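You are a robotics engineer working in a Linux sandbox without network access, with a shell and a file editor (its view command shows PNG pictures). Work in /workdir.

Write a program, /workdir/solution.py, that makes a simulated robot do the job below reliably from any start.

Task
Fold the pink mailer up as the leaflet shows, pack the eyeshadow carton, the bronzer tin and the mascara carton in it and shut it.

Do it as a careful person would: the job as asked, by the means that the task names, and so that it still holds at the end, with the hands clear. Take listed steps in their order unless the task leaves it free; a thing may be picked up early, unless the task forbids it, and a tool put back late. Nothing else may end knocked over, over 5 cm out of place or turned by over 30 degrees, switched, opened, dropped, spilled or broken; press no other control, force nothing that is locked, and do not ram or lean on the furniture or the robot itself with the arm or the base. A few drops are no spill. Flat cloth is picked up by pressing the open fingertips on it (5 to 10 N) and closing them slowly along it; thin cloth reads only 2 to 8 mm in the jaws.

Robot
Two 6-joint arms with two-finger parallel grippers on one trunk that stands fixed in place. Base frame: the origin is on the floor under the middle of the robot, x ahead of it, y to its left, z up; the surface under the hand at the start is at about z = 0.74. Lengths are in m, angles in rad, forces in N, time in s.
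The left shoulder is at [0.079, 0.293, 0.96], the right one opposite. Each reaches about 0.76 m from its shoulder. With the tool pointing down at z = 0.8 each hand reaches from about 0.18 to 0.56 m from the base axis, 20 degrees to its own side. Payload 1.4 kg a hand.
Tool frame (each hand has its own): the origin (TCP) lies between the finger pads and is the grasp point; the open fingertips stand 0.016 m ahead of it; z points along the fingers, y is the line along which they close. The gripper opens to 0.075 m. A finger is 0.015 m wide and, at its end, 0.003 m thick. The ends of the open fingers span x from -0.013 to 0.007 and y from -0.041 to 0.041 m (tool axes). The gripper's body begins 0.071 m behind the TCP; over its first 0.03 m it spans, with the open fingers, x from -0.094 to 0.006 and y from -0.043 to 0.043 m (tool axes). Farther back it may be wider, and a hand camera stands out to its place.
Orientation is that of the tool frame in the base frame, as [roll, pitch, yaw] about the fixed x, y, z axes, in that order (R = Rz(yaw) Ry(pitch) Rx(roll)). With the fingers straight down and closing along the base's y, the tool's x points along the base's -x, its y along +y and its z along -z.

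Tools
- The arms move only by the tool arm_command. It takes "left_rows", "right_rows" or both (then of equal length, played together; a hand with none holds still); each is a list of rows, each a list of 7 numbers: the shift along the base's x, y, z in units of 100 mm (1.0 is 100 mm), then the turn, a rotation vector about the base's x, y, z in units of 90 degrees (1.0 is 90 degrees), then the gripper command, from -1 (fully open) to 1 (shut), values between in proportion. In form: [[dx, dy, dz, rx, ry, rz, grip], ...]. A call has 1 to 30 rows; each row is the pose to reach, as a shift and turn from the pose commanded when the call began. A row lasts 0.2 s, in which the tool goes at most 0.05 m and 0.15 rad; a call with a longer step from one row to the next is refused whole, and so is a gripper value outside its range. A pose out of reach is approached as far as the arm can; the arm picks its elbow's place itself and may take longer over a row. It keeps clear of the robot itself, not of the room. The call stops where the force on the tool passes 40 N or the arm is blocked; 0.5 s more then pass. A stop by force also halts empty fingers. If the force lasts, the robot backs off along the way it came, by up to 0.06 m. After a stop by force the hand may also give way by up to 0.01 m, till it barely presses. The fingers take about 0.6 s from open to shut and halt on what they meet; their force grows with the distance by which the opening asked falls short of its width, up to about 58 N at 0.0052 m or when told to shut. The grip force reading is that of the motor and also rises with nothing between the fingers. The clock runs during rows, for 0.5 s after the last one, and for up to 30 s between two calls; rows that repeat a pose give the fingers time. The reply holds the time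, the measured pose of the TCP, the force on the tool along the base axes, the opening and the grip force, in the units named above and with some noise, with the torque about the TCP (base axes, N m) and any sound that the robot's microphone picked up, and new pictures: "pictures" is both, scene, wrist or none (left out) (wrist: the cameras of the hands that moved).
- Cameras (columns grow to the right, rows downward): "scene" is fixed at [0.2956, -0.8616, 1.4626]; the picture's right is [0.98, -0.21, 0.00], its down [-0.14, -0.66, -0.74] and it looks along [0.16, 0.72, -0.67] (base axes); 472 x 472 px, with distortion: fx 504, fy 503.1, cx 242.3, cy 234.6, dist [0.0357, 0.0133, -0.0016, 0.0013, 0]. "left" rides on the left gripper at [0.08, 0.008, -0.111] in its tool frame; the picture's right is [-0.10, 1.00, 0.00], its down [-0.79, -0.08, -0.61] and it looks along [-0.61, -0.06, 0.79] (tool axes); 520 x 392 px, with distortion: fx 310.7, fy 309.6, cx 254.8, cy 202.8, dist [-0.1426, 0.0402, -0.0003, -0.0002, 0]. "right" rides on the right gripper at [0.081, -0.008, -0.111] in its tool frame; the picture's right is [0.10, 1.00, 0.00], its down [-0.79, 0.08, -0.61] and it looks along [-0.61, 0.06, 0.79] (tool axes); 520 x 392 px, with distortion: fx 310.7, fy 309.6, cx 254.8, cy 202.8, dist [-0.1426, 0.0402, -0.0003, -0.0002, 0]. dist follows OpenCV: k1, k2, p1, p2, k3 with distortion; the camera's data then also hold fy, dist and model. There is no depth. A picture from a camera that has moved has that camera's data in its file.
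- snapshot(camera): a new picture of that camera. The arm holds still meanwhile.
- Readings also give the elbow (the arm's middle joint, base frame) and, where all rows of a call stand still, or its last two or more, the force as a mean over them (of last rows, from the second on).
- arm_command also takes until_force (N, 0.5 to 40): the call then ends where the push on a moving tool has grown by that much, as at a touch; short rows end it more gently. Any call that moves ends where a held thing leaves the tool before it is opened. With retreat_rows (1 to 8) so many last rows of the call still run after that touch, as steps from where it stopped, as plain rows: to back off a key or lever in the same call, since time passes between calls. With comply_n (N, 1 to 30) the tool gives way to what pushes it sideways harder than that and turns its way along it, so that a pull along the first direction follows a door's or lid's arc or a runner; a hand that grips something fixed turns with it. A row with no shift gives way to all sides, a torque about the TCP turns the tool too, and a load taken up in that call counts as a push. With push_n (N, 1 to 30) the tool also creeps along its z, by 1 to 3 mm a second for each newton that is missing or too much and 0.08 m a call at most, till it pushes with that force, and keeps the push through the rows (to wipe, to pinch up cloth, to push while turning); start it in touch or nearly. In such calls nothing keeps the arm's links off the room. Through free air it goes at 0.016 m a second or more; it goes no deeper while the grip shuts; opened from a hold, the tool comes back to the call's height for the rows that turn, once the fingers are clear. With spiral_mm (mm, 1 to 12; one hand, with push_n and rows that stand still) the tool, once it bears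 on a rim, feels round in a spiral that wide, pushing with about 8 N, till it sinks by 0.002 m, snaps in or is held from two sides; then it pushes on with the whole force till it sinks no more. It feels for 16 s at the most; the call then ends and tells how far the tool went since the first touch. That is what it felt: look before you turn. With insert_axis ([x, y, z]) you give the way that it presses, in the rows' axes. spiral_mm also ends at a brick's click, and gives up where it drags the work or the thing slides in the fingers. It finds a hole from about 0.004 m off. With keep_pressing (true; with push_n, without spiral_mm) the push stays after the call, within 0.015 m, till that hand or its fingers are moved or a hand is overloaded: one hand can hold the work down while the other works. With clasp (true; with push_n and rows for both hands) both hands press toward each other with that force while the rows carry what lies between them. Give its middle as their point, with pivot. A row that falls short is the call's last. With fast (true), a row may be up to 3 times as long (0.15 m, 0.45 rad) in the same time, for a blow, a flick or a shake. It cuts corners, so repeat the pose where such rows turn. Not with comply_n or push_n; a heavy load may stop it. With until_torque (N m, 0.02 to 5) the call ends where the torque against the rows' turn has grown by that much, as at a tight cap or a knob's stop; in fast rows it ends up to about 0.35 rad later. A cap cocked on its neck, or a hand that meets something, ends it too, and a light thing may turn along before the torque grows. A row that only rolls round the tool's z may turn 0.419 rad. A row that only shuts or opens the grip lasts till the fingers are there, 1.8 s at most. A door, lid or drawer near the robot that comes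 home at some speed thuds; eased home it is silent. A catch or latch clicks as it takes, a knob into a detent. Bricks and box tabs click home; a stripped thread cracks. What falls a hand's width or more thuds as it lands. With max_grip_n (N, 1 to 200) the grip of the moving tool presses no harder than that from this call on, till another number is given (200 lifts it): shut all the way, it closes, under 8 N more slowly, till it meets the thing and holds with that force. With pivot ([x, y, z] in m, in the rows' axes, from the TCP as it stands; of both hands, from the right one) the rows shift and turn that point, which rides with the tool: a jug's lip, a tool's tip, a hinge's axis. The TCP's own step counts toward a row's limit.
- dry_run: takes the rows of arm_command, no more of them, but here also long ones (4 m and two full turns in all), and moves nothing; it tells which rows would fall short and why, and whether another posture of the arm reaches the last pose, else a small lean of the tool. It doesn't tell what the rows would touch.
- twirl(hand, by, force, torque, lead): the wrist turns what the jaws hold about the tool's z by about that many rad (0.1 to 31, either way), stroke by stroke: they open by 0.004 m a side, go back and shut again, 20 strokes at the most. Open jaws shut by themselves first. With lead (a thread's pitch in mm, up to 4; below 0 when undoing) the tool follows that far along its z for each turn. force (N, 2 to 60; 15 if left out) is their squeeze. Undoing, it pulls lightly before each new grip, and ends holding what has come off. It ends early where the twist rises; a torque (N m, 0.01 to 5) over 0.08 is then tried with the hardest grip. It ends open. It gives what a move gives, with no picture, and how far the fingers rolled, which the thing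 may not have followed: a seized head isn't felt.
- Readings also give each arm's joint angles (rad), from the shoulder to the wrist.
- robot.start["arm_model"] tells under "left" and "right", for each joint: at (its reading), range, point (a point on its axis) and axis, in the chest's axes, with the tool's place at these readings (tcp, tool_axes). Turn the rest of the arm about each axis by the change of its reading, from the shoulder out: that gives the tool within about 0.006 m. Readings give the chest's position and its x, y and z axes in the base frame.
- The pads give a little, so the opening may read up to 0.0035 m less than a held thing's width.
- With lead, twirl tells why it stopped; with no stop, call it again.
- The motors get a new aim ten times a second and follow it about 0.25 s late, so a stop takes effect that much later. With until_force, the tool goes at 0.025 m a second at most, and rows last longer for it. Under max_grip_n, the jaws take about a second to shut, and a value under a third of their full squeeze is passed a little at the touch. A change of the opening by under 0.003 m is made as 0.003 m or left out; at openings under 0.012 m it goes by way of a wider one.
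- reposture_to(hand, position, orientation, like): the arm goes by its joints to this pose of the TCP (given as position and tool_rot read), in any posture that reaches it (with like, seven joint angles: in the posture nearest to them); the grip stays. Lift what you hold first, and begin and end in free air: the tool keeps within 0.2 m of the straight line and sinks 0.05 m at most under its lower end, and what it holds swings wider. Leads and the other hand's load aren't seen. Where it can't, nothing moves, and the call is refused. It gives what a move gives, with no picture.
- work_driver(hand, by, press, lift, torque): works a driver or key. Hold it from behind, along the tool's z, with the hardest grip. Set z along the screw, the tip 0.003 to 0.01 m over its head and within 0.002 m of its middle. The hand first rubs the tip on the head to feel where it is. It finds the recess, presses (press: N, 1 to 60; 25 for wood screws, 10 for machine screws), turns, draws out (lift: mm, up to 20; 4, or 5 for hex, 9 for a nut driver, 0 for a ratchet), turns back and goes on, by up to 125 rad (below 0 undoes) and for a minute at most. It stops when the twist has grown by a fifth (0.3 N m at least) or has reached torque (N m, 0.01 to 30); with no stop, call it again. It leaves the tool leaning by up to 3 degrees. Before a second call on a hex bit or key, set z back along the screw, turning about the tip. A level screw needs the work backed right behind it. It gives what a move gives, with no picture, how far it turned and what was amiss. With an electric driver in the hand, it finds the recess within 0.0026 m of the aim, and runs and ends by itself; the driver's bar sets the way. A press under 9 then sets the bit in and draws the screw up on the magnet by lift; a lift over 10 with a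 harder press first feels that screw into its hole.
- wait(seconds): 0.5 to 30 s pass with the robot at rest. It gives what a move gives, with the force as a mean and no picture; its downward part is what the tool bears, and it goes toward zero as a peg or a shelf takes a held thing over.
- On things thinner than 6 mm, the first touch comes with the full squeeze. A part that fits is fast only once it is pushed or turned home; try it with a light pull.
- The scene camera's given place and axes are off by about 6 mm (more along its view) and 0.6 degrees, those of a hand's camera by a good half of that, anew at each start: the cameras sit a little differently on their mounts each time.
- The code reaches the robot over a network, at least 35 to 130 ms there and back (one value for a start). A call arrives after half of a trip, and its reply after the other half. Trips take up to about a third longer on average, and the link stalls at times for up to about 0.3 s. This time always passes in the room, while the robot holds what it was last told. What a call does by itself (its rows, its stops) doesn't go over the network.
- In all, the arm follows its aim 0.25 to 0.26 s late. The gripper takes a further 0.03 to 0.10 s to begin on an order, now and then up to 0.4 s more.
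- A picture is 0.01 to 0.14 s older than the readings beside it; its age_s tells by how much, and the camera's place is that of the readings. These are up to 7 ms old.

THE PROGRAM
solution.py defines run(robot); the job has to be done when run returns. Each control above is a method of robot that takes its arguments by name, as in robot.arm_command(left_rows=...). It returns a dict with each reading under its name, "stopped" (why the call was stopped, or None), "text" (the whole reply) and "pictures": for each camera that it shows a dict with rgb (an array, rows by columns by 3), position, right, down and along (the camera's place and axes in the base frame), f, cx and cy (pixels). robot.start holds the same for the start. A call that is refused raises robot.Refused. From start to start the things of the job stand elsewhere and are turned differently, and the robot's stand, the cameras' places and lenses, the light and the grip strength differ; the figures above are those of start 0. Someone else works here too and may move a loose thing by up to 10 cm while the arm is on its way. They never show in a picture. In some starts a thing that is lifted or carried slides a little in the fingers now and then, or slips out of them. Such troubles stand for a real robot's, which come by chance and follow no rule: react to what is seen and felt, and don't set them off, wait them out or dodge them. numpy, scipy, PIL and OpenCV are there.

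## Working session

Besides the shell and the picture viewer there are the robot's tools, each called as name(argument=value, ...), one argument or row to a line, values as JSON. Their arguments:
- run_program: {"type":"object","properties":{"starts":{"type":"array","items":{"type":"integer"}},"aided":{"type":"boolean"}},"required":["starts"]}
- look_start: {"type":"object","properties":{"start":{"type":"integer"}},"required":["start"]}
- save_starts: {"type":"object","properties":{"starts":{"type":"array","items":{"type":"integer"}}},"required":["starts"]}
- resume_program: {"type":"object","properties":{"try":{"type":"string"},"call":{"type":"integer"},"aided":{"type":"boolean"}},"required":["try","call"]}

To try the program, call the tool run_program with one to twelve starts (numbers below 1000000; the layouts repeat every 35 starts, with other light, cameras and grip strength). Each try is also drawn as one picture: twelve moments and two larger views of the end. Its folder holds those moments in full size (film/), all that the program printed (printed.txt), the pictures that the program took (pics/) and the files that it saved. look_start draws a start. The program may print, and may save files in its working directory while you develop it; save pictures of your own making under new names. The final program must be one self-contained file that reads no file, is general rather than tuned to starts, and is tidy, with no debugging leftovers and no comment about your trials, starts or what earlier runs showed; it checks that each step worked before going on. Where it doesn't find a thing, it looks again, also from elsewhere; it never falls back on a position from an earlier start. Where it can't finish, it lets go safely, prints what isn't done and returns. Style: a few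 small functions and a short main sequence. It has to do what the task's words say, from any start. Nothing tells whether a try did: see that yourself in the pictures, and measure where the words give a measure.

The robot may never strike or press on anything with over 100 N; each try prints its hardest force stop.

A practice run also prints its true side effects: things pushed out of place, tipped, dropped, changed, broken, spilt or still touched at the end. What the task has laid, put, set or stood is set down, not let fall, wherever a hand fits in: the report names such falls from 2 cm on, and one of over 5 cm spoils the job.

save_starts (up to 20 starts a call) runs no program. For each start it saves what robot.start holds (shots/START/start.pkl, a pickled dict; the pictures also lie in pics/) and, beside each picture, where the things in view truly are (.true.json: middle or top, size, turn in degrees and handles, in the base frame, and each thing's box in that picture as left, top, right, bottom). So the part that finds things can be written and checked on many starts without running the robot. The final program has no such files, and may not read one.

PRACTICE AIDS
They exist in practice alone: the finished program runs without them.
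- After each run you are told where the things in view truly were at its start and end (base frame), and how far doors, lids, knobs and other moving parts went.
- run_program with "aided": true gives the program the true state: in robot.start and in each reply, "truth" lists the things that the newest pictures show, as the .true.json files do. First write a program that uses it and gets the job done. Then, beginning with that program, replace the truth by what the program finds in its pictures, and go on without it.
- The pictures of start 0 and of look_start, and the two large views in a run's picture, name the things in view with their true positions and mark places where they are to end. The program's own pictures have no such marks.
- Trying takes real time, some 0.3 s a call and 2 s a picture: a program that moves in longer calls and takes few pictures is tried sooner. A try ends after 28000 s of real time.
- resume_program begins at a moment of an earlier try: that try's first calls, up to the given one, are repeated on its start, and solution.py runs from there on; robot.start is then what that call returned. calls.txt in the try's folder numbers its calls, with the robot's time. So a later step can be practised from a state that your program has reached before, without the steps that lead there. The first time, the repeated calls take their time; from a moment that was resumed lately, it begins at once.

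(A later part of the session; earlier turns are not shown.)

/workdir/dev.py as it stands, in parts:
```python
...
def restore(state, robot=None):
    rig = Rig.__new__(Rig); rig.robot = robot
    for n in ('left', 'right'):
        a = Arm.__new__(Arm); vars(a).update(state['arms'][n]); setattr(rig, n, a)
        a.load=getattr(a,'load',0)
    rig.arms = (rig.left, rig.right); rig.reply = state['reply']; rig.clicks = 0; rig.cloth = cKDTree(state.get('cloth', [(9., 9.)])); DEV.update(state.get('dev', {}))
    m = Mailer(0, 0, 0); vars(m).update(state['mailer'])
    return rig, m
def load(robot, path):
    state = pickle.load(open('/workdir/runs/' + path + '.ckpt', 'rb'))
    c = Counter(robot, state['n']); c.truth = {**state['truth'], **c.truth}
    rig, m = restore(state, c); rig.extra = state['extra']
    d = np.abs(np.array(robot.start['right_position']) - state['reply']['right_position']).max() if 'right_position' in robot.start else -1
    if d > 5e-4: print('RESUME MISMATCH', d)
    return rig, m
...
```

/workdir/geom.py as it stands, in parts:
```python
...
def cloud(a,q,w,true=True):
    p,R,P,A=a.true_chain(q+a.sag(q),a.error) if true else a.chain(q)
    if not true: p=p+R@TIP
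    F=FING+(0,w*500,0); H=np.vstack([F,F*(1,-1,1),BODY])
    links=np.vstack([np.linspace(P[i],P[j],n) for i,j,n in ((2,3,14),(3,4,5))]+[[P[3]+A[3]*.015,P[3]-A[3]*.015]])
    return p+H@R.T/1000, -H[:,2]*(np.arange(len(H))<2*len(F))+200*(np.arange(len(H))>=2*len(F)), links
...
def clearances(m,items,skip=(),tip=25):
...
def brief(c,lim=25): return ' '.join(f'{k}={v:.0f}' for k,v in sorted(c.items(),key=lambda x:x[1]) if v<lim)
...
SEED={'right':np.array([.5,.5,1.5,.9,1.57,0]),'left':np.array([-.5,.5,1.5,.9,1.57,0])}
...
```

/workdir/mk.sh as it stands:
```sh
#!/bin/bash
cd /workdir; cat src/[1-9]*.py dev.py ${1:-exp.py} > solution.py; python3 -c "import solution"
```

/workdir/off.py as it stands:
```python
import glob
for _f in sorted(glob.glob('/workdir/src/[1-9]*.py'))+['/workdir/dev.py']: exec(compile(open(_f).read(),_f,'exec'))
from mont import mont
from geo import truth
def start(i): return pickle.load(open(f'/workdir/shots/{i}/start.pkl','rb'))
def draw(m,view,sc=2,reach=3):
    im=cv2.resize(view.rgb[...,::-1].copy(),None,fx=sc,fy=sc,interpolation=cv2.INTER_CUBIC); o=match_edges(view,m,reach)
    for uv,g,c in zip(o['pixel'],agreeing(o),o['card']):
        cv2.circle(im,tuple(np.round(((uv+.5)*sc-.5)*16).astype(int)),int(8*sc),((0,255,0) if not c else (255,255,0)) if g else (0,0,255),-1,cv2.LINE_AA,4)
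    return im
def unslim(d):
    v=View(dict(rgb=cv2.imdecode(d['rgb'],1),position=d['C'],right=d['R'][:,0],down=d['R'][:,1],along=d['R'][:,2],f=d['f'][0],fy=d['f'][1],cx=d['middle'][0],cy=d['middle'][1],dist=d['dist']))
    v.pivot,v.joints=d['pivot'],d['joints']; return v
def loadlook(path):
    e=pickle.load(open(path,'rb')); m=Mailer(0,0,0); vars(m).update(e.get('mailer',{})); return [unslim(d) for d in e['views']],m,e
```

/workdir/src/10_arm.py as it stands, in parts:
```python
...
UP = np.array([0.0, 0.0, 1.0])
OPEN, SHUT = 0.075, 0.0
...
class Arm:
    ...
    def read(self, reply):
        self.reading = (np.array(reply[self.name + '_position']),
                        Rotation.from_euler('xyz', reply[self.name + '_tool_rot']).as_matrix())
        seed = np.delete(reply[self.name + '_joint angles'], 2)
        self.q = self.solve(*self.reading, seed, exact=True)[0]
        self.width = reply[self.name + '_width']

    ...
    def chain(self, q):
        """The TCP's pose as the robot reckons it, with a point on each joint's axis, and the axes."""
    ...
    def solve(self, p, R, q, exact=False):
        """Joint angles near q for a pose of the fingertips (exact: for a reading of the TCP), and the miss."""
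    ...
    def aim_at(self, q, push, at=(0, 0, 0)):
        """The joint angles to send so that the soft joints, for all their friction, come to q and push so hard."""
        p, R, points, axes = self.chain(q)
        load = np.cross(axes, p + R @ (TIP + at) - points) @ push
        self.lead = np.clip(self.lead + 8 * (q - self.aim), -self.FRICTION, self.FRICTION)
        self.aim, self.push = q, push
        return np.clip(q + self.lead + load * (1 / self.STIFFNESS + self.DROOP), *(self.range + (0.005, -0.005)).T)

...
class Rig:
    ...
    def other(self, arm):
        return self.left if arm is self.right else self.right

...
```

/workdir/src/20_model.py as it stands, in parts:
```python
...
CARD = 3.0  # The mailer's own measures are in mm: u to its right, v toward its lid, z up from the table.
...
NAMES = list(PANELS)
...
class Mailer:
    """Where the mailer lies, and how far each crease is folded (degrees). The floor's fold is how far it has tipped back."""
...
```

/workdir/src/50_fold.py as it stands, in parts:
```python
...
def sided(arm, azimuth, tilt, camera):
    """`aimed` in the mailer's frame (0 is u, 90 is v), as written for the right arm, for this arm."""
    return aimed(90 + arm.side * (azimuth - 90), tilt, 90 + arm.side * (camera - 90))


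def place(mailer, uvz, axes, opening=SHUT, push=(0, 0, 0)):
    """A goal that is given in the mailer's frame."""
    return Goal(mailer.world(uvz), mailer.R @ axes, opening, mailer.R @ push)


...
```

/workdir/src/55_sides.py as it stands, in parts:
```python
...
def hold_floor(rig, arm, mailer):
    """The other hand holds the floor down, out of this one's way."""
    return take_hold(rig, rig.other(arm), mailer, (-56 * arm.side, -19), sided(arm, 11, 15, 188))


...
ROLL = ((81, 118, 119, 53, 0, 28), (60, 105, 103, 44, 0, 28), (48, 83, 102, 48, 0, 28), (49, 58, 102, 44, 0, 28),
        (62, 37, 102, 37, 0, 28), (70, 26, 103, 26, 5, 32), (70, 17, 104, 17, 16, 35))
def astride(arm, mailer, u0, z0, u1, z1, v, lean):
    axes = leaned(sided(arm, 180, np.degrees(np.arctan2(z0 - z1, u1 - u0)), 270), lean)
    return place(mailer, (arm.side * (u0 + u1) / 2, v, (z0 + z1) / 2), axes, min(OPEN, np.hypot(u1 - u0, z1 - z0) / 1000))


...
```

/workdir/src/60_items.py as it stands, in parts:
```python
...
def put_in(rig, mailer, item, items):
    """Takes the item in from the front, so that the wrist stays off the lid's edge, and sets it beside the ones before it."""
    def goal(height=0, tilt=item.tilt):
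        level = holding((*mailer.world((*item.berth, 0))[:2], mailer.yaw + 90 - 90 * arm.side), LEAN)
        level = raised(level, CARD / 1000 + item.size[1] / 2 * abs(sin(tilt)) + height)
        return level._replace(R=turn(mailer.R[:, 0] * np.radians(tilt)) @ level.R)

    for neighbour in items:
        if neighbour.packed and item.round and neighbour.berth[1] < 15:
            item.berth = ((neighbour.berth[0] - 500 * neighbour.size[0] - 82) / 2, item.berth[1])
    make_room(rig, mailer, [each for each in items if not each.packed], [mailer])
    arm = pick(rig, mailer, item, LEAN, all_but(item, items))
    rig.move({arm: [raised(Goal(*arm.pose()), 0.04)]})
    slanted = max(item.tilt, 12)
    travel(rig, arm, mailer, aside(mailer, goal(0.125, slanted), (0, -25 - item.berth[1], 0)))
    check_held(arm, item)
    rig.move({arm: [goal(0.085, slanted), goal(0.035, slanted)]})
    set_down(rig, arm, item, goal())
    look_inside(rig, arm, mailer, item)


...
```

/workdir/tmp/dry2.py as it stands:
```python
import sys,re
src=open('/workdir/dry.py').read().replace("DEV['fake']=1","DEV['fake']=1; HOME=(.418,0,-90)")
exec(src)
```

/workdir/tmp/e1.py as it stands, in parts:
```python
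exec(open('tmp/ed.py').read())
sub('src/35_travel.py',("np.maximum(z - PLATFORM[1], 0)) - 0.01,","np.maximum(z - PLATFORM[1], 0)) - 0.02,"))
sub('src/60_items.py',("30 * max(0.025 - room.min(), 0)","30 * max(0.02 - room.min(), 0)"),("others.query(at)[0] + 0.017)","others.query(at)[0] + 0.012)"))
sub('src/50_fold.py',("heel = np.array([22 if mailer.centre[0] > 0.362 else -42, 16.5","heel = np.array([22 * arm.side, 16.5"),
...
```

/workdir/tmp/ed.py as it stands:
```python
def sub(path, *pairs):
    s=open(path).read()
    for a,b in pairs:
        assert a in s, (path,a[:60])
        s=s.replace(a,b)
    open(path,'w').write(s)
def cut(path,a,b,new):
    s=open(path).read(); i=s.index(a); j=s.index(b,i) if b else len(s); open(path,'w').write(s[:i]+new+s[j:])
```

```bash
cd /workdir; cat > tmp/o1.py <<'E'
import sys,os
exec(open('/workdir/geom.py').read())
rigs=[restore(pickle.load(open(f'/workdir/runs/068_start{k}/s0.ckpt','rb')))[0] for k in (0,17,4)]
E_=[n for n in NAMES if 'ear' in n]
def f(x,show=False):
    tot=[];txt={}
    for rig in rigs:
      for arm in rig.arms:
        o=rig.other(arm); m=Mailer(.418,0,-90); m.fold.update(front=86,back=88,**dict.fromkeys(E_,90)); m.fold[o.name+' outer wall']=13
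        if arm is rig.right: m.fold.update({n:90 for n in NAMES if n.startswith('left') and 'wall' in n})
        hold=place(m,(x[0]*arm.side,x[1],CARD),sided(arm,*x[2:5]),SHUT,-FORCE*UP)
        for kn in (ROLL[2],ROLL[6]):
            g=astride(arm,m,*kn)
            c,_=clearances(m,[(o,hold,SEED[o.name]),(arm,g,SEED[arm.name])],['floor'],14)
            c={k:v for k,v in c.items() if k=='hands' or k[0]==o.name[0] and 'table' not in k}
            for k in c:
                if k!='hands' and k[2:] not in('plat','lim','linkcard'): c[k]=c[k]*1.5+4
            tot+=list(c.values())
            for k,v in c.items(): txt[k]=min(v,txt.get(k,1e3))
    if show: return brief(txt,30)
    tot=np.minimum(tot,32); return -np.log(np.sum(np.exp(-(tot-tot.min())/4)))*4+tot.min()
FORCE=float(sys.argv[1])
x=np.array([-56,-19,11,15,188.]); print(f(x,True)); sig=np.array([5,5,25,5,10.]); rng=np.random.default_rng(0); best=f(x); s=1
for i in range(70):
    y=x+s*sig*rng.normal(size=5)*(rng.random(5)<.6); v=f(y)
    if v>best: x,best=y,v; s=min(s*1.3,1.5)
    else: s=max(s*.96,.2)
print(FORCE,x.round(),f(x.round(),True))
E
(timeout 500 python3 tmp/o1.py 16 & timeout 500 python3 tmp/o1.py 12; wait)
```

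```text
hands=3 l:linkcard=9 r:linkcard=9 l:LIW=15 r:front=18
16.0 [-54. -18.  11.  19. 182.] hands=12 l:LIW=13 r:front=13 l:linkcard=15 r:linkcard=16
hands=3 l:linkcard=9 r:linkcard=9 l:LIW=15 r:front=18
12.0 [-54. -18.  11.  19. 182.] hands=12 l:LIW=13 r:front=13 l:linkcard=15 r:linkcard=16
```

```bash
cd /workdir; cat > tmp/o2.py <<'E'
exec(open('/workdir/geom.py').read())
rig=restore(pickle.load(open(f'/workdir/runs/068_start0/s0.ckpt','rb')))[0]; L,R=rig.arms
m=Mailer(.418,0,-90)
hold=place(m,(-54,-18,CARD),sided(R,11,19,182),SHUT,-16*UP)
for kn in ROLL[1:4]:
    g=astride(R,m,*kn); S=[]
    for a,gg in ((L,hold),(R,g)):
        q,_=a.solve(gg.p,gg.R,SEED[a.name]); a.lead=np.zeros(6); a.aim=q; s=a.aim_at(q,np.array(gg.push,float)); S.append((cloud(a,s,gg.opening,False),a.chain(s)[:2]))
    (A,pa),(B,pb)=S
    for na,X in (('hand',A[0]),('link',A[2])):
        for nb,Y in (('hand',B[0]),('link',B[2])):
            d,i=cKDTree(X).query(Y); j=d.argmin(); print(kn,na,nb,round(d[j]*1000-20-38*((na=='link')+(nb=='link'))),((X[i[j]]-pa[0])@pa[1]*1000).round(),((Y[j]-pb[0])@pb[1]*1000).round())
E
python3 tmp/o2.py
```

```text
(60, 105, 103, 44, 0, 28) hand hand 54 [ -94.   35. -100.] [ 6. 39. 16.]
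(60, 105, 103, 44, 0, 28) hand link 212 [ -94.    9. -100.] [ -71.   29. -166.]
(60, 105, 103, 44, 0, 28) link hand 54 [ -67.   32. -166.] [ 6. 39. 16.]
(60, 105, 103, 44, 0, 28) link link 189 [ -67.   32. -166.] [ -71.   29. -166.]
(48, 83, 102, 48, 0, 28) hand hand 31 [ -94.   44. -100.] [ 6. 34. 16.]
(48, 83, 102, 48, 0, 28) hand link 163 [ -74.    0. -194.] [ -75.   24. -166.]
(48, 83, 102, 48, 0, 28) link hand 46 [ -67.   32. -166.] [ 6. 36.  3.]
(48, 83, 102, 48, 0, 28) link link 131 [ -67.  -16. -236.] [ -75.   24. -166.]
(49, 58, 102, 44, 0, 28) hand hand 26 [-94.  44. -68.] [ 6. 29. 16.]
(49, 58, 102, 44, 0, 28) hand link 112 [ -74.    0. -194.] [ -77.   22. -166.]
(49, 58, 102, 44, 0, 28) link hand 33 [ -67.   32. -166.] [-16.  52. -64.]
(49, 58, 102, 44, 0, 28) link link 75 [ -67.  -16. -236.] [ -77.   22. -166.]
```

```bash
cd /workdir; python3 - <<'E'
exec(open('tmp/ed.py').read())
sub('src/55_sides.py',("(-56 * arm.side, -19), sided(arm, 11, 15, 188))","(-54 * arm.side, -18), sided(arm, 11, 19, 182))"))
E
./mk.sh; (LIM=24 python3 dry2.py 4 5 068_0 068_17 068_4 > tmp/d2.txt &  LIM=24 python3 dry2.py 4 5 068_31 068_10 068_15 > tmp/d5.txt; wait); cat tmp/d2.txt tmp/d5.txt
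```

```text
lock_side:133 hands 0:14 17:23
press_home:11 rcam 0:22 4:22
lock_side:138 hands 0:23
press_home:11 lcam 17:22
lock_side:133 hands 31:24
```

```bash
cd /workdir; python3 - <<'E'
exec(open('tmp/ed.py').read())
sub('src/60_items.py',("""    for neighbour in items:
        if neighbour.packed and item.round and neighbour.berth[1] < 15:
            item.berth = ((neighbour.berth[0] - 500 * neighbour.size[0] - 82) / 2, item.berth[1])
""","""    if item.round:  # midway between the left wall and the carton that went in before
        carton = items[items.index(item) - 1]
        item.berth = ((carton.berth[0] - 500 * carton.size[0] - 82) / 2, item.berth[1])
"""))
E
./mk.sh
```

```text
(no output)
```

run_program(
  starts=[0,10,15,4],
  aided=true,
)

```text
start 0: the program ran to its end; ended at 994 s after 420 calls; force stops 6, the hardest at 82 N; side effects: none; picture: runs/070_start0/film.png
truly, at the start (base frame, m): pink mailer middle [0.478, -0.037, 0.741], turned -151.0 degrees; eyeshadow carton middle [0.379, 0.263, 0.748], turned 55.0 degrees; pink mailer inside top [0.479, -0.041, 0.743], turned -151.0 degrees; bronzer tin middle [0.537, 0.27, 0.748], turned 6.0 degrees; mascara carton middle [0.432, -0.478, 0.749], turned 160.0 degrees; pink mailer right inner wall middle [0.294, -0.141, 0.741], turned to -0.0 degrees (shut 90.0, open 0.0); pink mailer right wall top middle [0.327, -0.122, 0.741], turned to -0.0 degrees (shut 90.0, open 0.0); pink mailer right outer wall middle [0.361, -0.103, 0.741], turned to -0.0 degrees (shut 90.0, open 0.0); pink mailer front wall middle [0.432, 0.043, 0.741], turned to 0.0 degrees (shut 90.0, open 0.0); pink mailer right back ear middle [0.418, -0.175, 0.741], turned to 0.0 degrees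 (shut 90.0, open 0.0); pink mailer right front ear middle [0.328, -0.017, 0.741], turned to -0.0 degrees (shut 90.0, open 0.0); pink mailer left front ear middle [0.538, 0.101, 0.741], turned to -0.0 degrees (shut 90.0, open 0.0); pink mailer right lid wing middle [0.468, -0.252, 0.741], turned to 0.0 degrees (shut 90.0, open 0.0); pink mailer back wall middle [0.523, -0.117, 0.741], turned to -0.0 degrees (shut 90.0, open 0.0); pink mailer left outer wall middle [0.594, 0.029, 0.741], turned to -0.0 degrees (shut 90.0, open 0.0); pink mailer lid middle [0.567, -0.196, 0.741], turned to -0.0 degrees (shut 90.0, open 0.0)
truly, at the end (base frame, m): pink mailer middle [0.377, 0.016, 0.741], turned -87.0 degrees; eyeshadow carton middle [0.372, -0.019, 0.751], turned -88.0 degrees; pink mailer inside top [0.381, 0.016, 0.743], turned -87.0 degrees; bronzer tin middle [0.537, 0.27, 0.748], turned 6.0 degrees; mascara carton middle [0.416, 0.011, 0.752], turned -84.0 degrees; pink mailer right lid wing middle [0.443, -0.095, 0.867], turned to 0.0 degrees (shut 90.0, open 0.0); pink mailer right wall top middle [0.382, -0.08, 0.812], turned to 93.7 degrees (shut 90.0, open 0.0); pink mailer right front ear middle [0.35, -0.081, 0.776], turned to 89.5 degrees (shut 90.0, open 0.0); pink mailer right outer wall middle [0.382, -0.083, 0.777], turned to 89.6 degrees (shut 90.0, open 0.0); pink mailer right inner wall middle [0.382, -0.076, 0.777], turned to 85.7 degrees (shut 90.0, open 0.0); pink mailer tuck flap middle [0.441, 0.019, 0.954], turned to -0.5 degrees (shut 90.0, open 0.0); pink mailer lid middle [0.437, 0.018, 0.867], turned to -1.4 degrees (shut 90.0, open 0.0); pink mailer front wall middle [0.321, 0.013, 0.777], turned to 89.4 degrees (shut 90.0, open 0.0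); pink mailer back wall middle [0.434, 0.018, 0.777], turned to 89.0 degrees (shut 90.0, open 0.0)
truly, parts that move: pink mailer right inner wall turns from 90 (shut) to 0 (open) degrees: -0 at the start, -0.1 to 108 on the way, 85.7 at the end; pink mailer right wall top turns from 90 (shut) to 0 (open) degrees: -0 at the start, -0.1 to 99.5 on the way, 93.7 at the end; pink mailer right outer wall turns from 90 (shut) to 0 (open) degrees: -0 at the start, -0.1 to 90.4 on the way, 89.6 at the end; pink mailer front wall turns from 90 (shut) to 0 (open) degrees: 0 at the start, 0 to 153.2 on the way, 89.4 at the end; pink mailer right back ear turns from 90 (shut) to 0 (open) degrees: 0 at the start, -31.9 to 154.7 on the way, 89.5 at the end; pink mailer right front ear turns from 90 (shut) to 0 (open) degrees: -0 at the start, -51.6 to 156 on the way, 89.5 at the end; pink mailer left front ear turns from 90 (shut) to 0 (open) degrees: -0 at the start, -51.6 to 157.1 on the way, 89.5 at the end; pink mailer right lid wing turns from 90 (shut) to 0 (open) degrees: 0 at the start, 0 to 0 on the way, 0 at the end
[s0 call 53 t=74]
[s1 call 78 t=133]
[s2 call 146 t=326]
[s3 call 173 t=412]
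[s4 call 247 t=637]
[s5 call 285 t=724]
[s6 call 352 t=866]
[s7 call 389 t=939]
FAILED packing the eyeshadow carton left hand out of reach, approached as far as the arm can: row 14 (row 14: the arm can't take that pose from this posture; short by 0.005 m and 0.017 rad)

start 10: the program ran to its end; ended at 1130 s after 408 calls; force stops 1, the hardest at 40 N; side effects: none; picture: runs/070_start10/film.png
truly, at the start (base frame, m): pink mailer middle [0.299, -0.03, 0.741], turned -59.0 degrees; eyeshadow carton middle [0.251, 0.263, 0.748], turned -176.0 degrees; pink mailer inside top [0.302, -0.028, 0.743], turned -59.0 degrees; bronzer tin middle [0.416, 0.258, 0.748], turned -20.0 degrees; mascara carton middle [0.306, -0.363, 0.749], turned 117.0 degrees; pink mailer left lid wing middle [0.398, 0.16, 0.741], turned to 0.0 degrees (shut 90.0, open 0.0); pink mailer right outer wall middle [0.367, -0.145, 0.741], turned to -0.0 degrees (shut 90.0, open 0.0); pink mailer right front ear middle [0.282, -0.179, 0.741], turned to -0.0 degrees (shut 90.0, open 0.0); pink mailer left back ear middle [0.315, 0.12, 0.741], turned to 0.0 degrees (shut 90.0, open 0.0); pink mailer right wall top middle [0.386, -0.179, 0.741], turned to 0.0 degrees (shut 90.0, open 0.0); pink mailer front wall middle [0.22, -0.077, 0.741], turned to 0.0 degrees (shut 90.0, open 0.0); pink mailer right back ear middle [0.438, -0.087, 0.741], turned to 0.0 degrees (shut 90.0, open 0.0); pink mailer right inner wall middle [0.406, -0.212, 0.741], turned to 0.0 degrees (shut 90.0, open 0.0); pink mailer left outer wall middle [0.23, 0.085, 0.741], turned to -0.0 degrees (shut 90.0, open 0.0); pink mailer left wall top middle [0.211, 0.119, 0.741], turned to 0.0 degrees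 (shut 90.0, open 0.0); pink mailer back wall middle [0.378, 0.017, 0.741], turned to -0.0 degrees (shut 90.0, open 0.0)
truly, at the end (base frame, m): pink mailer middle [0.417, 0.003, 0.741], turned -89.0 degrees; eyeshadow carton middle [0.309, 0.383, 0.748], turned 110.0 degrees; pink mailer inside top [0.421, 0.003, 0.743], turned -89.0 degrees; bronzer tin middle [0.551, 0.309, 0.748], turned 3.0 degrees; mascara carton middle [0.306, -0.363, 0.749], turned 117.0 degrees; pink mailer right lid wing middle [0.475, -0.11, 0.867], turned to 0.0 degrees (shut 90.0, open 0.0); pink mailer left lid wing middle [0.472, 0.117, 0.867], turned to 0.1 degrees (shut 90.0, open 0.0); pink mailer right front ear middle [0.35, -0.117, 0.774], turned to -13.6 degrees (shut 90.0, open 0.0); pink mailer right inner wall middle [0.42, -0.208, 0.742], turned to 0.1 degrees (shut 90.0, open 0.0); pink mailer left inner wall middle [0.415, 0.214, 0.742], turned to 0.1 degrees (shut 90.0, open 0.0); pink mailer right wall top middle [0.419, -0.17, 0.742], turned to -0.1 degrees (shut 90.0, open 0.0); pink mailer left wall top middle [0.415, 0.176, 0.742], turned to -0.2 degrees (shut 90.0, open 0.0); pink mailer left front ear middle [0.379, 0.095, 0.779], turned to 95.6 degrees (shut 90.0, open 0.0); pink mailer right outer wall middle [0.419, -0.131, 0.742], turned to 0.0 degrees (shut 90.0, open 0.0); pink mailer left outer wall middle [0.416, 0.137, 0.742], turned to 0.0 degrees (shut 90.0, open 0.0); red t-shirt middle [0.503, 0.514, 0.784], its own corners (two of the hem, then the upper outer ends) [[0.51, 0.42, 0.743], [0.484, 0.524, 0.742], [0.631, 0.433, 0.752], [0.443, 0.445, 0.741]], the middle of its top edge [0.534, 0.624, 0.745], 12% lying open
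truly, parts that move: pink mailer left lid wing turns from 90 (shut) to 0 (open) degrees: 0 at the start, 0 to 0.2 on the way, 0.1 at the end; pink mailer right outer wall turns from 90 (shut) to 0 (open) degrees: -0 at the start, -0 to 0.1 on the way, 0 at the end; pink mailer right front ear turns from 90 (shut) to 0 (open) degrees: -0 at the start, -29.2 to 0.6 on the way, -13.6 at the end; pink mailer left back ear turns from 90 (shut) to 0 (open) degrees: 0 at the start, -63.5 to 0.2 on the way, -32.5 at the end; pink mailer right wall top turns from 90 (shut) to 0 (open) degrees: 0 at the start, -0.1 to 0.1 on the way, -0.1 at the end; pink mailer front wall turns from 90 (shut) to 0 (open) degrees: 0 at the start, 0 to 147.5 on the way, 80.2 at the end; pink mailer right back ear turns from 90 (shut) to 0 (open) degrees: 0 at the start, -63.5 to 0.4 on the way, -25.2 at the end; pink mailer right inner wall turns from 90 (shut) to 0 (open) degrees: 0 at the start, 0 to 0.1 on the way, 0.1 at the end
[s0 call 53 t=74]
[s1 call 103 t=182]
147 TROUBLE stopped in row 13 (right hand): the force on the tool passed its limit at 40 N (the readings are from 
[s2 call 187 t=394]
[s3 call 224 t=498]
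FAILED the ears a step has not worked in several tries

start 15: the program ran to its end; ended at 1244 s after 507 calls; force stops 0; side effects: none; picture: runs/070_start15/film.png
truly, at the start (base frame, m): pink mailer middle [0.317, -0.014, 0.741], turned -154.0 degrees; eyeshadow carton middle [0.249, 0.218, 0.748], turned -65.0 degrees; pink mailer inside top [0.319, -0.018, 0.743], turned -154.0 degrees; bronzer tin middle [0.459, 0.25, 0.748], turned 127.0 degrees; mascara carton middle [0.346, -0.503, 0.749], turned -103.0 degrees; pink mailer front wall middle [0.277, 0.068, 0.741], turned to 0.0 degrees (shut 90.0, open 0.0); pink mailer left front ear middle [0.386, 0.119, 0.741], turned to -0.0 degrees (shut 90.0, open 0.0); pink mailer right back ear middle [0.248, -0.148, 0.741], turned to 0.0 degrees (shut 90.0, open 0.0); pink mailer right lid wing middle [0.294, -0.228, 0.741], turned to 0.0 degrees (shut 90.0, open 0.0); pink mailer back wall middle [0.357, -0.097, 0.741], turned to -0.0 degrees (shut 90.0, open 0.0); pink mailer lid middle [0.396, -0.179, 0.741], turned to -0.0 degrees (shut 90.0, open 0.0); pink mailer left outer wall middle [0.438, 0.044, 0.741], turned to -0.0 degrees (shut 90.0, open 0.0); pink mailer right outer wall middle [0.196, -0.072, 0.741], turned to -0.0 degrees (shut 90.0, open 0.0); pink mailer right front ear middle [0.169, 0.015, 0.741], turned to -0.0 degrees (shut 90.0, open 0.0); pink mailer left wall top middle [0.473, 0.061, 0.741], turned to 0.0 degrees (shut 90.0, open 0.0); pink mailer right wall top middle [0.161, -0.089, 0.741], turned to -0.0 degrees (shut 90.0, open 0.0)
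truly, at the end (base frame, m): pink mailer middle [0.368, 0.003, 0.741], turned -89.0 degrees; eyeshadow carton middle [0.365, -0.028, 0.751], turned -90.0 degrees; pink mailer inside top [0.372, 0.003, 0.743], turned -89.0 degrees; bronzer tin middle [0.306, 0.524, 0.748], turned 116.0 degrees; mascara carton middle [0.409, 0.001, 0.752], turned 91.0 degrees; pink mailer right lid wing middle [0.43, -0.109, 0.867], turned to -0.0 degrees (shut 90.0, open 0.0); pink mailer right wall top middle [0.37, -0.092, 0.813], turned to 90.0 degrees (shut 90.0, open 0.0); pink mailer right front ear middle [0.338, -0.093, 0.776], turned to 89.5 degrees (shut 90.0, open 0.0); pink mailer right outer wall middle [0.37, -0.095, 0.777], turned to 89.6 degrees (shut 90.0, open 0.0); pink mailer right inner wall middle [0.37, -0.088, 0.778], turned to 89.5 degrees (shut 90.0, open 0.0); pink mailer right back ear middle [0.401, -0.091, 0.776], turned to 89.5 degrees (shut 90.0, open 0.0); pink mailer tuck flap middle [0.431, 0.005, 0.954], turned to -0.3 degrees (shut 90.0, open 0.0); pink mailer lid middle [0.427, 0.004, 0.867], turned to -1.3 degrees (shut 90.0, open 0.0); pink mailer front wall middle [0.311, 0.002, 0.777], turned to 90.1 degrees (shut 90.0, open 0.0); pink mailer back wall middle [0.425, 0.004, 0.777], turned to 89.1 degrees (shut 90.0, open 0.0)
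truly, parts that move: pink mailer front wall turns from 90 (shut) to 0 (open) degrees: 0 at the start, 0 to 154.1 on the way, 90.1 at the end; pink mailer left front ear turns from 90 (shut) to 0 (open) degrees: -0 at the start, -54.7 to 158.5 on the way, 89.5 at the end; pink mailer right back ear turns from 90 (shut) to 0 (open) degrees: 0 at the start, -54.4 to 157.3 on the way, 89.5 at the end; pink mailer right lid wing turns from 90 (shut) to 0 (open) degrees: 0 at the start, 0 to 0 on the way, -0 at the end; pink mailer back wall turns from 90 (shut) to 0 (open) degrees: -0 at the start, -0.2 to 155.1 on the way, 89.1 at the end; pink mailer lid turns from 90 (shut) to 0 (open) degrees: -0 at the start, -8.7 to 7 on the way, -1.3 at the end; pink mailer left outer wall turns from 90 (shut) to 0 (open) degrees: -0 at the start, -0.2 to 90.9 on the way, 89.6 at the end; pink mailer right outer wall turns from 90 (shut) to 0 (open) degrees: -0 at the start, -0.4 to 90.4 on the way, 89.6 at the end
[s0 call 53 t=81]
74 TROUBLE the eyeshadow carton is not in the fingers
[s1 call 130 t=246]
[s2 call 206 t=478]
[s3 call 243 t=588]
[s4 call 318 t=827]
330 TROUBLE left hand out of reach, approached as far as the arm can: row 21 (row 21: the arm can't take that pose
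[s5 call 377 t=952]
[s6 call 434 t=1091]
[s7 call 474 t=1179]
FAILED packing the eyeshadow carton left hand out of reach, approached as far as the arm can: row 14 (row 14: the arm can't take that pose from this posture; short by 0.028 m and 0.087 rad)

start 4: the program ran to its end; ended at 1142 s after 377 calls; force stops 0; side effects: none; picture: runs/070_start4/film.png
truly, at the start (base frame, m): pink mailer middle [0.365, 0.172, 0.741], turned -123.0 degrees; eyeshadow carton middle [0.357, 0.506, 0.748], turned 74.0 degrees; pink mailer inside top [0.368, 0.169, 0.743], turned -123.0 degrees; bronzer tin middle [0.507, 0.459, 0.748], turned 153.0 degrees; mascara carton middle [0.415, -0.259, 0.749], turned 117.0 degrees; pink mailer right inner wall middle [0.25, -0.006, 0.741], turned to 0.0 degrees (shut 90.0, open 0.0); pink mailer right wall top middle [0.271, 0.026, 0.741], turned to 0.0 degrees (shut 90.0, open 0.0); pink mailer right outer wall middle [0.292, 0.059, 0.741], turned to -0.0 degrees (shut 90.0, open 0.0); pink mailer right back ear middle [0.376, 0.021, 0.741], turned to 0.0 degrees (shut 90.0, open 0.0); pink mailer left front ear middle [0.353, 0.322, 0.741], turned to -0.0 degrees (shut 90.0, open 0.0); pink mailer right front ear middle [0.223, 0.12, 0.741], turned to -0.0 degrees (shut 90.0, open 0.0); pink mailer front wall middle [0.287, 0.221, 0.741], turned to 0.0 degrees (shut 90.0, open 0.0); pink mailer left outer wall middle [0.437, 0.284, 0.741], turned to -0.0 degrees (shut 90.0, open 0.0); pink mailer left wall top middle [0.458, 0.317, 0.741], turned to 0.0 degrees (shut 90.0, open 0.0); pink mailer right lid wing middle [0.456, -0.022, 0.741], turned to 0.0 degrees (shut 90.0, open 0.0); pink mailer left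 inner wall middle [0.479, 0.349, 0.741], turned to 0.0 degrees (shut 90.0, open 0.0)
truly, at the end (base frame, m): pink mailer middle [0.417, -0.001, 0.741], turned -90.0 degrees; eyeshadow carton middle [0.357, 0.506, 0.748], turned 74.0 degrees; pink mailer inside top [0.421, -0.001, 0.743], turned -90.0 degrees; bronzer tin middle [0.507, 0.459, 0.748], turned 153.0 degrees; mascara carton middle [0.417, -0.362, 0.749], turned 180.0 degrees; pink mailer right lid wing middle [0.483, -0.114, 0.867], turned to 0.0 degrees (shut 90.0, open 0.0); pink mailer left lid wing middle [0.483, 0.112, 0.867], turned to 0.0 degrees (shut 90.0, open 0.0); pink mailer right inner wall middle [0.417, -0.212, 0.742], turned to 0.1 degrees (shut 90.0, open 0.0); pink mailer left inner wall middle [0.417, 0.21, 0.742], turned to 0.1 degrees (shut 90.0, open 0.0); pink mailer right wall top middle [0.417, -0.174, 0.742], turned to -0.1 degrees (shut 90.0, open 0.0); pink mailer right front ear middle [0.381, -0.093, 0.779], turned to 96.5 degrees (shut 90.0, open 0.0); pink mailer left wall top middle [0.417, 0.172, 0.742], turned to -0.1 degrees (shut 90.0, open 0.0); pink mailer left front ear middle [0.381, 0.092, 0.779], turned to 94.5 degrees (shut 90.0, open 0.0); pink mailer right outer wall middle [0.417, -0.135, 0.742], turned to 0.0 degrees (shut 90.0, open 0.0); pink mailer left outer wall middle [0.417, 0.133, 0.742], turned to 0.0 degrees (shut 90.0, open 0.0); pink mailer right back ear middle [0.483, -0.12, 0.775], turned to -14.1 degrees (shut 90.0, open 0.0)
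truly, parts that move: pink mailer right inner wall turns from 90 (shut) to 0 (open) degrees: 0 at the start, 0 to 0.1 on the way, 0.1 at the end; pink mailer right wall top turns from 90 (shut) to 0 (open) degrees: 0 at the start, -0.1 to 0 on the way, -0.1 at the end; pink mailer right outer wall turns from 90 (shut) to 0 (open) degrees: -0 at the start, -0 to 0.3 on the way, 0 at the end; pink mailer right back ear turns from 90 (shut) to 0 (open) degrees: 0 at the start, -38.4 to 0.1 on the way, -14.1 at the end; pink mailer left front ear turns from 90 (shut) to 0 (open) degrees: -0 at the start, -47.9 to 159.2 on the way, 94.5 at the end; pink mailer right front ear turns from 90 (shut) to 0 (open) degrees: -0 at the start, -47.9 to 160.8 on the way, 96.5 at the end; pink mailer front wall turns from 90 (shut) to 0 (open) degrees: 0 at the start, 0 to 152.2 on the way, 81.7 at the end; pink mailer left outer wall turns from 90 (shut) to 0 (open) degrees: -0 at the start, -0.3 to 0.2 on the way, 0 at the end
[s0 call 53 t=79]
[s1 call 78 t=141]
[s2 call 145 t=329]
[s3 call 172 t=417]
FAILED the ears a step has not worked in several tries
```

```bash
cd /workdir; sed -n '/# the ears/,$p' runs/070_start10/log.txt | cut -c1-220 | head -30; echo; sed -n '/# the ears/,$p' runs/070_start4/log.txt | cut -c1-220 | head -24
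```

```text
# the ears
227 pinched 2.3 l[ -2. -73.  41.] e[-2. -2. -4.] @333,11,0,-114,0
235 == 420,1,-90 err 2,1,-1.0 | @418,3,0,-89,0 BW=90 FW=88
239 left front ear l[-62. -38.  15.] e[ 0. -3. -2.] FW=81 LFE=156
246 == 420,0,-90 err 2,0,-0.8 LFE:-3/93 | LFE=93
250 left front ear l[-63. -40.  19.] e[-1. -3. -1.] LFE=158
257 == 420,0,-90 err 2,0,-0.8 LFE:-3/95 | LFE=95
261 left front ear l[-61. -40.  18.] e[ 1. -3. -2.] LFE=159
268 == 420,1,-90 err 2,0,-0.8 LFE:-3/96 | LFE=96
272 left front ear l[-63. -40.  20.] e[-1. -3. -0.] LFE=157
279 == 420,1,-90 err 2,0,-0.8 LFE:-3/96 | LFE=96
283 left front ear l[-62. -39.  20.] e[-0. -2. -0.] LFE=157
290 == 420,1,-90 err 2,0,-0.9 LFE:-3/96 | LFE=96
294 left front ear l[-62. -39.  17.] e[-0. -2. -3.] LFE=156
301 == 420,0,-90 err 3,0,-0.9 LFE:-3/96 | LFE=96
305 left front ear l[-61. -39.  18.] e[ 0. -2. -2.] LFE=157
312 == 420,0,-90 err 2,0,-0.8 LFE:-3/96 | LFE=96
316 left front ear l[-62. -39.  19.] e[ 0. -2. -1.] LFE=157
323 == 420,1,-90 err 3,0,-0.8 LFE:-3/96 | LFE=96
327 left front ear l[-62. -39.  19.] e[-0. -2. -1.] LFE=156
334 == 420,0,-90 err 3,0,-0.8 LFE:-3/96 | LFE=96
338 left front ear l[-62. -40.  19.] e[ 0. -3. -1.] LFE=157
345 == 420,0,-90 err 2,0,-0.8 LFE:-3/96 | LFE=96
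349 left front ear l[-63. -39.  19.] e[-1. -2. -1.] LFE=156
356 == 420,0,-90 err 2,0,-0.8 LFE:-3/96 | LFE=96
360 left front ear l[-62. -40.  18.] e[ 0. -3. -2.] LFE=158
367 == 420,1,-90 err 2,1,-0.7 LFE:-3/96 | LFE=96
371 left front ear l[-63. -40.  19.] e[-1. -2. -1.] LFE=156
378 == 420,1,-90 err 2,0,-0.7 LFE:-3/96 | LFE=96
382 left front ear l[-61. -40.  18.] e[ 1. -3. -2.] LFE=159

# the ears
175 pinched 2.6 l[ -1. -68.  45.] e[-1. -1. -1.] 
182 == 418,-0,-90 err 2,1,0.4 | @418,-1,0,-90,0 BW=85 FW=90
186 left front ear l[-61. -37.  16.] e[ 1. -3. -1.] FW=83 LFE=159
193 == 417,-0,-90 err 2,1,0.5 | LFE=95
197 right front ear r[ 62. -39.  18.] e[ 0. -2. -1.] RFE=157
204 == 417,-0,-89 err 1,1,0.6 RFE:-3/94 | RFE=94
208 right front ear r[ 61. -38.  19.] e[-1. -2. -0.] RFE=158
215 == 417,-0,-90 err 1,1,0.5 RFE:-3/95 | RFE=95
219 right front ear r[ 61. -38.  19.] e[-1. -2. -1.] RFE=158
226 == 417,-1,-90 err 1,1,0.4 RFE:-3/95 | RFE=95
230 right front ear r[ 61. -39.  18.] e[-1. -2. -1.] RFE=158
237 == 417,-0,-89 err 1,1,0.5 RFE:-3/95 | RFE=95
241 right front ear r[ 60. -38.  18.] e[-2. -1. -1.] RFE=158
248 == 417,-0,-90 err 2,1,0.4 RFE:-3/95 | RFE=95
252 right front ear r[ 61. -37.  19.] e[-1. -1. -1.] RFE=156
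259 == 417,0,-90 err 2,1,0.5 RFE:-3/95 | RFE=95
263 right front ear r[ 61. -40.  18.] e[-1. -4. -1.] RFE=160
270 == 417,-0,-90 err 2,1,0.5 RFE:-3/96 | RFE=96
274 right front ear r[ 61. -39.  19.] e[-1. -2. -0.] RFE=158
281 == 417,-0,-90 err 2,1,0.4 RFE:-3/96 | RFE=96
285 right front ear r[ 62. -39.  18.] e[-0. -2. -1.] RFE=159
292 == 417,-0,-90 err 2,1,0.4 RFE:-3/96 | RFE=96
296 right front ear r[ 61. -38.  19.] e[-1. -2. -1.] RFE=158
```

```bash
cd /workdir; sed -n '/# the inner side/,$p' runs/070_start0/log.txt | cut -c1-240 | head -48; echo; sed -n '/# packing the eye/,$p' runs/070_start15/log.txt | cut -c1-200 | head -12
```

```text
# the inner side walls
288 pinched 2.2 l[ -2. -62.  43.] e[-2. -1. -3.] 
295 == 419,-1,-90 err 5,-0,-0.7 | @421,11,0,-89,0 FW=91 LOW=9
302 rolled w33.2 l[-83.  16.  21.] e[4. 0. 4.] FW=86 LBE=92 LFE=93 LIW=89 LOW=90 LWT=69
305 G9 w9.0 a89.9 b69.0 u92.0 z1.5 c0 | w8.7 a90.2 b69.5 u92.1 z1.4 c0 | w15.2 a90.3 b69.1 u85.4 z1.7 c0 stopped in row 2 (left hand): the force on the tool passed its limit at 65 N (the readings are from after the stop); the commanded pose
309 G9 w9.0 a90.3 b68.6 u92.1 z1.5 c0 | w9.0 a90.2 b71.4 u92.1 z1.2 c0 None l[-96.  11.  13.] e[0. 0. 0.] LIW=109 LWT=71
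313 G9 w8.7 a90.1 b68.9 u92.0 z1.5 c0 | w8.7 a90.0 b71.4 u92.1 z1.2 c0 None l[-94.  11.  13.] e[0. 0. 0.] @420,9,1,-89,0
317 G9 w9.0 a90.2 b69.0 u92.0 z1.5 c0 | w9.3 a89.7 b79.9 u92.1 z0.3 c0 None l[-93.  10.  12.] e[0. 0. 1.] @418,9,1,-89,0 BW=83 LIW=100 LWT=80
321 G9 w9.0 a89.7 b79.2 u92.0 z0.4 c0 | w9.0 a89.7 b85.4 u92.1 z-0.3 c2 None l[-94.   8.  11.] e[1. 0. 0.] BW=86 LIW=95 LWT=85
328 == 416,-2,-91 err 5,-1,-1.0 LWT:90/85 LIW:90/94 | FW=88
335 rolled w34.1 r[83. 17. 20.] e[-4.  1.  3.] RFE=90 RIW=58 ROW=90 RWT=99
341 G32 w8.7 a89.9 b72.2 u92.2 z1.2 c2 | w8.7 a89.9 b72.2 u92.2 z1.2 c2 None r[93. 17. 20.] e[-1.  1.  3.] RBE=90 RIW=108 RWT=72
345 G9 w8.7 a90.1 b80.8 u92.2 z0.2 c4 | w8.7 a90.0 b82.2 u92.0 z0.0 c4 | w18.0 a89.7 b94.8 u92.0 z-1.4 c4 stopped in row 2 (right hand): the force on the tool passed its limit at 82 N (the readings are from after the stop); the commanded po
352 == 418,-4,-90 err 5,-1,-1.4 RWT:90/94 RIW:90/86 LWT:90/85 LIW:90/95 | @420,8,0,-89,0
# packing the mascara carton
355 pinched 2.2 l[ -0. -62.  40.] e[-0. -4. -7.] @416,9,1,-90,1
363 == 377,3,-90 err 5,-0,-0.7 RWT:90/94 RIW:90/86 LWT:90/85 LIW:90/95 | @379,14,0,-89,0 FW=90
369 items [ 417. -482.  158.] [370. 374.  -0.] [534. 254. 111.] 
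376 picked mascara carton w19.5 h0.8 masc=425,-482,22,160,1
381 set mascara carton w19.5 e[-6. -4. -2.] @381,15,0,-89,0 masc=410,11,16,-89,22
385 inside mascara carton 0.58 [ 3 31] masc=411,10,12,-89,0
389 == 378,3,-90 err 4,-1,-0.8 RWT:90/94 RIW:90/86 LWT:90/85 LIW:90/95 | 
# packing the eyeshadow carton
392 items [371. 374.   0.] [534. 254. 110.] 
400 picked eyeshadow carton w51.2 h2.1 eyes=370,385,31,1,0
406 set eyeshadow carton w51.2 e[-0. -2.  4.] lid=-7 eyes=375,-20,12,-89,1 masc=415,10,12,-87,0
410 inside eyeshadow carton 1.33 [ 32 -12] @377,16,0,-87,0 lid=-1 eyes=372,-19,11,-88,0 masc=416,11,12,-84,0
FAILED left hand out of reach, approached as far as the arm can: row 14 (row 14: the arm can't take that pose from this posture; short by 0.005 m and 0.017 rad)

# packing the eyeshadow carton
482 items [312. 374. 111.] [314. 518. 151.] 
489 picked eyeshadow carton w50.8 h2.7 eyes=306,379,31,-71,0
494 set eyeshadow carton w50.8 e[ 2. -4.  7.] @370,3,1,-90,1 BW=88 lid=-8 eyes=366,-28,12,-91,2
498 inside eyeshadow carton 1.33 [32 -9] @368,3,0,-89,0 lid=-1 eyes=365,-28,11,-90,0
FAILED left hand out of reach, approached as far as the arm can: row 14 (row 14: the arm can't take that pose from this posture; short by 0.028 m and 0.087 rad)
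```

```bash
cd /workdir; grep -H -E "^[0-9]+ G[0-9]+ w" runs/0[67]*/log.txt | sed -E 's/runs.//; s/.log.txt//; s/ a[0-9.]+ b/ b/g; s/ u[0-9.]+ z[-0-9.]+//g; s/stopped in row ([0-9]+).*limit at ([0-9]+) N.*([lr]\[[^]]*\]).*/STOP r\1 \2N \3/; s/ e\[.*//' | cut -c1-170; sed -n '304,312p' runs/070_start0/calls.txt | cut -c1-200; grep -h "force stops" runs/06[678]*/*.txt | head; ls runs/070_start0; cat src/32_track.py
```

```text
066_start19:304 G9 w9.3 b69.2 c0 | w9.3 b82.6 c2 | w17.7 b89.8 c2 None l[-89.  15.   6.]
066_start19:324 G32 w8.7 b73.3 c2 | w8.7 b73.3 c2 None r[95. 16. 19.]
066_start19:328 G9 w9.0 b80.7 c4 | w9.0 b84.3 c4 | w17.7 b90.2 c4 None r[89. 15.  6.]
068_start17:305 G18 w8.8 b75.1 c0 | w8.8 b75.1 c0 None l[-95.  14.  19.]
068_start17:309 G9 w9.1 b76.6 c0 | w9.1 b85.7 c2 | w17.8 b89.2 c2 None l[-88.  10.   7.]
068_start17:328 G24 w9.1 b73.0 c2 | w9.1 b73.0 c2 None r[94. 17. 20.]
068_start17:332 G9 w9.5 b80.8 c4 | w9.5 b90.7 c4 | w17.8 b90.8 c4 None r[90. 15. 10.]
070_start0:305 G9 w9.0 b69.0 c0 | w8.7 b69.5 c0 | w15.2 b69.1 c0 STOP r2 65N l[-93.  17.  14.]
070_start0:309 G9 w9.0 b68.6 c0 | w9.0 b71.4 c0 None l[-96.  11.  13.]
070_start0:313 G9 w8.7 b68.9 c0 | w8.7 b71.4 c0 None l[-94.  11.  13.]
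070_start0:317 G9 w9.0 b69.0 c0 | w9.3 b79.9 c0 None l[-93.  10.  12.]
070_start0:321 G9 w9.0 b79.2 c0 | w9.0 b85.4 c2 None l[-94.   8.  11.]
070_start0:341 G32 w8.7 b72.2 c2 | w8.7 b72.2 c2 None r[93. 17. 20.]
070_start0:345 G9 w8.7 b80.8 c4 | w8.7 b82.2 c4 | w18.0 b94.8 c4 STOP r2 82N r[95. 11. 10.]
070_start15:398 G18 w8.5 b69.2 c0 | w8.5 b69.2 c0 None l[-95.  20.  19.]
070_start15:404 G14 w9.0 b70.1 c0 | w9.2 b88.5 c2 | w18.2 b91.1 c2 None l[-92.  19.  12.]
070_start15:423 G24 w9.0 b73.2 c2 | w9.0 b73.2 c2 None r[92. 16. 20.]
070_start15:427 G9 w9.2 b80.2 c4 | w9.2 b90.0 c4 | w17.7 b90.0 c4 None r[90. 19. 11.]
304 770.9 s arm_command
305 771.7 s arm_command
306 772.7 s arm_command
307 774.9 s arm_command
308 777.8 s arm_command
309 778.5 s reposture_to
310 779.5 s arm_command
311 781.7 s arm_command
312 784.5 s arm_command
calls.txt
film
film.png
log.txt
look0078.pkl
look0087.pkl
look0095.pkl
look0108.pkl
look0121.pkl
look0134.pkl
look0146.pkl
look0157.pkl
look0173.pkl
look0183.pkl
look0194.pkl
look0205.pkl
look0215.pkl
look0226.pkl
look0237.pkl
look0247.pkl
look0258.pkl
look0266.pkl
look0277.pkl
look0285.pkl
look0295.pkl
look0328.pkl
look0352.pkl
look0363.pkl
look0389.pkl
pics
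printed.txt
s0.ckpt
s1.ckpt
s2.ckpt
s3.ckpt
s4.ckpt
s5.ckpt
s6.ckpt
s7.ckpt
sight001.pkl
sight002.pkl
sight003.pkl
sight004.pkl
sight005.pkl
sight006.pkl
sight007.pkl
sight008.pkl
sight009.pkl
sight010.pkl
sight011.pkl
sight012.pkl
sight013.pkl
sight014.pkl
sight015.pkl
sight016.pkl
sight017.pkl
sight018.pkl
sight019.pkl
solution.py
survey.pkl


# ------------------------------------------------------------------------------ following the mailer

COARSE = np.array([[100.0, 0, 100], [0, 100, 76], [0, 0, 1]])  # a small camera without distortion


def votes_of(view):
    """A small picture that is 1 on card, -1 on other things and 0 where a hand or a shadow hides what is there."""
    votes = (2 * view.card - 1).astype(np.float32) * (view.light > view.dark)
    where = cv2.initUndistortRectifyMap(view.K, view.dist, None, COARSE, (200, 152), cv2.CV_32FC1)
    return cv2.remap(cv2.blur(votes, (3, 3)), *where, cv2.INTER_LINEAR)


def unexplained(mailer, views, votes):
    """How many pixels of the small pictures speak against the mailer's silhouette."""
    corners, wrong = mailer.surface(CORNERS), 0
    for view, vote in zip(views, votes):
        seen = (corners - view.C) @ view.R @ COARSE.T
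        pixels = np.round(16 * seen[:, :2] / np.maximum(seen[:, 2:], 0.03)).astype(np.int32)
        shape = np.zeros(vote.shape, np.uint8)
        for outline in np.split(pixels, np.flatnonzero(np.diff(CORNERS[:, 0])) + 1):
            cv2.fillPoly(shape, [outline], 1, shift=4)
        wrong += np.maximum(vote, 0).sum() - vote[shape > 0].sum()
    return wrong


def slid_to_fit(mailer, cost):
    """The mailer, slid and turned on the table till the cost is least."""
    pose, least = np.r_[mailer.centre[:2], mailer.yaw], cost(mailer)
    for size in (24, 10, 4, 2):
        for _ in range(12):
            steps = size * np.array([(x, y, t) for x in (-1, 0, 1) for y in (-1, 0, 1) for t in (-1, 0, 1)]) * (0.001, 0.001, 0.35)
            costs = [cost(mailer.laid(*(pose + step))) for step in steps]
            if min(costs) >= least - 3:
                break
            pose, least = pose + steps[np.argmin(costs)], min(costs)
    return mailer.laid(*pose)


def edge_support(mailer, views, crease='floor'):
    """How well the pictures bear out the edges that this crease moves."""
    support = 0
    for view in views:
        edges = match_edges(view, mailer, 4)
        moved = MOVED_BY[edges['panel'], NAMES.index(crease)]
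        support += ((edges['weight'] * np.exp(-(edges['offset'] / 2) ** 2) - 0.2) * moved).sum()
    return support


def track(mailer, views, creases=()):
    """Brings the mailer into line with the views. The creases named are sought over their whole range."""
    votes = [votes_of(view) for view in views]

    def cost(trial):
        return unexplained(trial, views, votes)

    def sought(trial, edges):
        for name in creases:
            trials = [trial.folded({name: angle}) for angle in np.arange(-40, 125, 4)]
            if name == 'back' and 'floor' in trial.loose:
                trials = [each.folded({'floor': 0}) for each in trials] + [trial.folded({name: tip, 'floor': tip}) for tip in range(4, 60, 4)]
            trial = min(trials, key=lambda each: cost(each) - (edges and edges * edge_support(each, views, 'floor' if 'floor' in trial.loose else name)))
        return trial

    def refined(trial):
        lenses = [copy.copy(view) for view in views]
        fit(trial, lenses, (0.01, 0.05), {name: 6 if name in creases else 3 for name in trial.loose}, reaches=(10, 7, 5, 3, 3))
        return trial, lenses

    mailer.loose.update(creases)
    starts = [sought(mailer, 0)] + [mailer.folded({'back': tip, 'floor': tip}) for tip in (0, 15, 30) if 'floor' in mailer.loose]
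    rough = slid_to_fit(sought(min((slid_to_fit(start, cost) for start in starts), key=cost), 0), cost)
    found = [refined(sought(refined(trial)[0], 3)) for trial in (rough, copy.deepcopy(mailer))]
    best = max(found, key=lambda each: edge_support(*each) - cost(each[0]) / 12)[0]
    mailer.centre, mailer.R, mailer.fold = best.centre, best.R, best.fold
```

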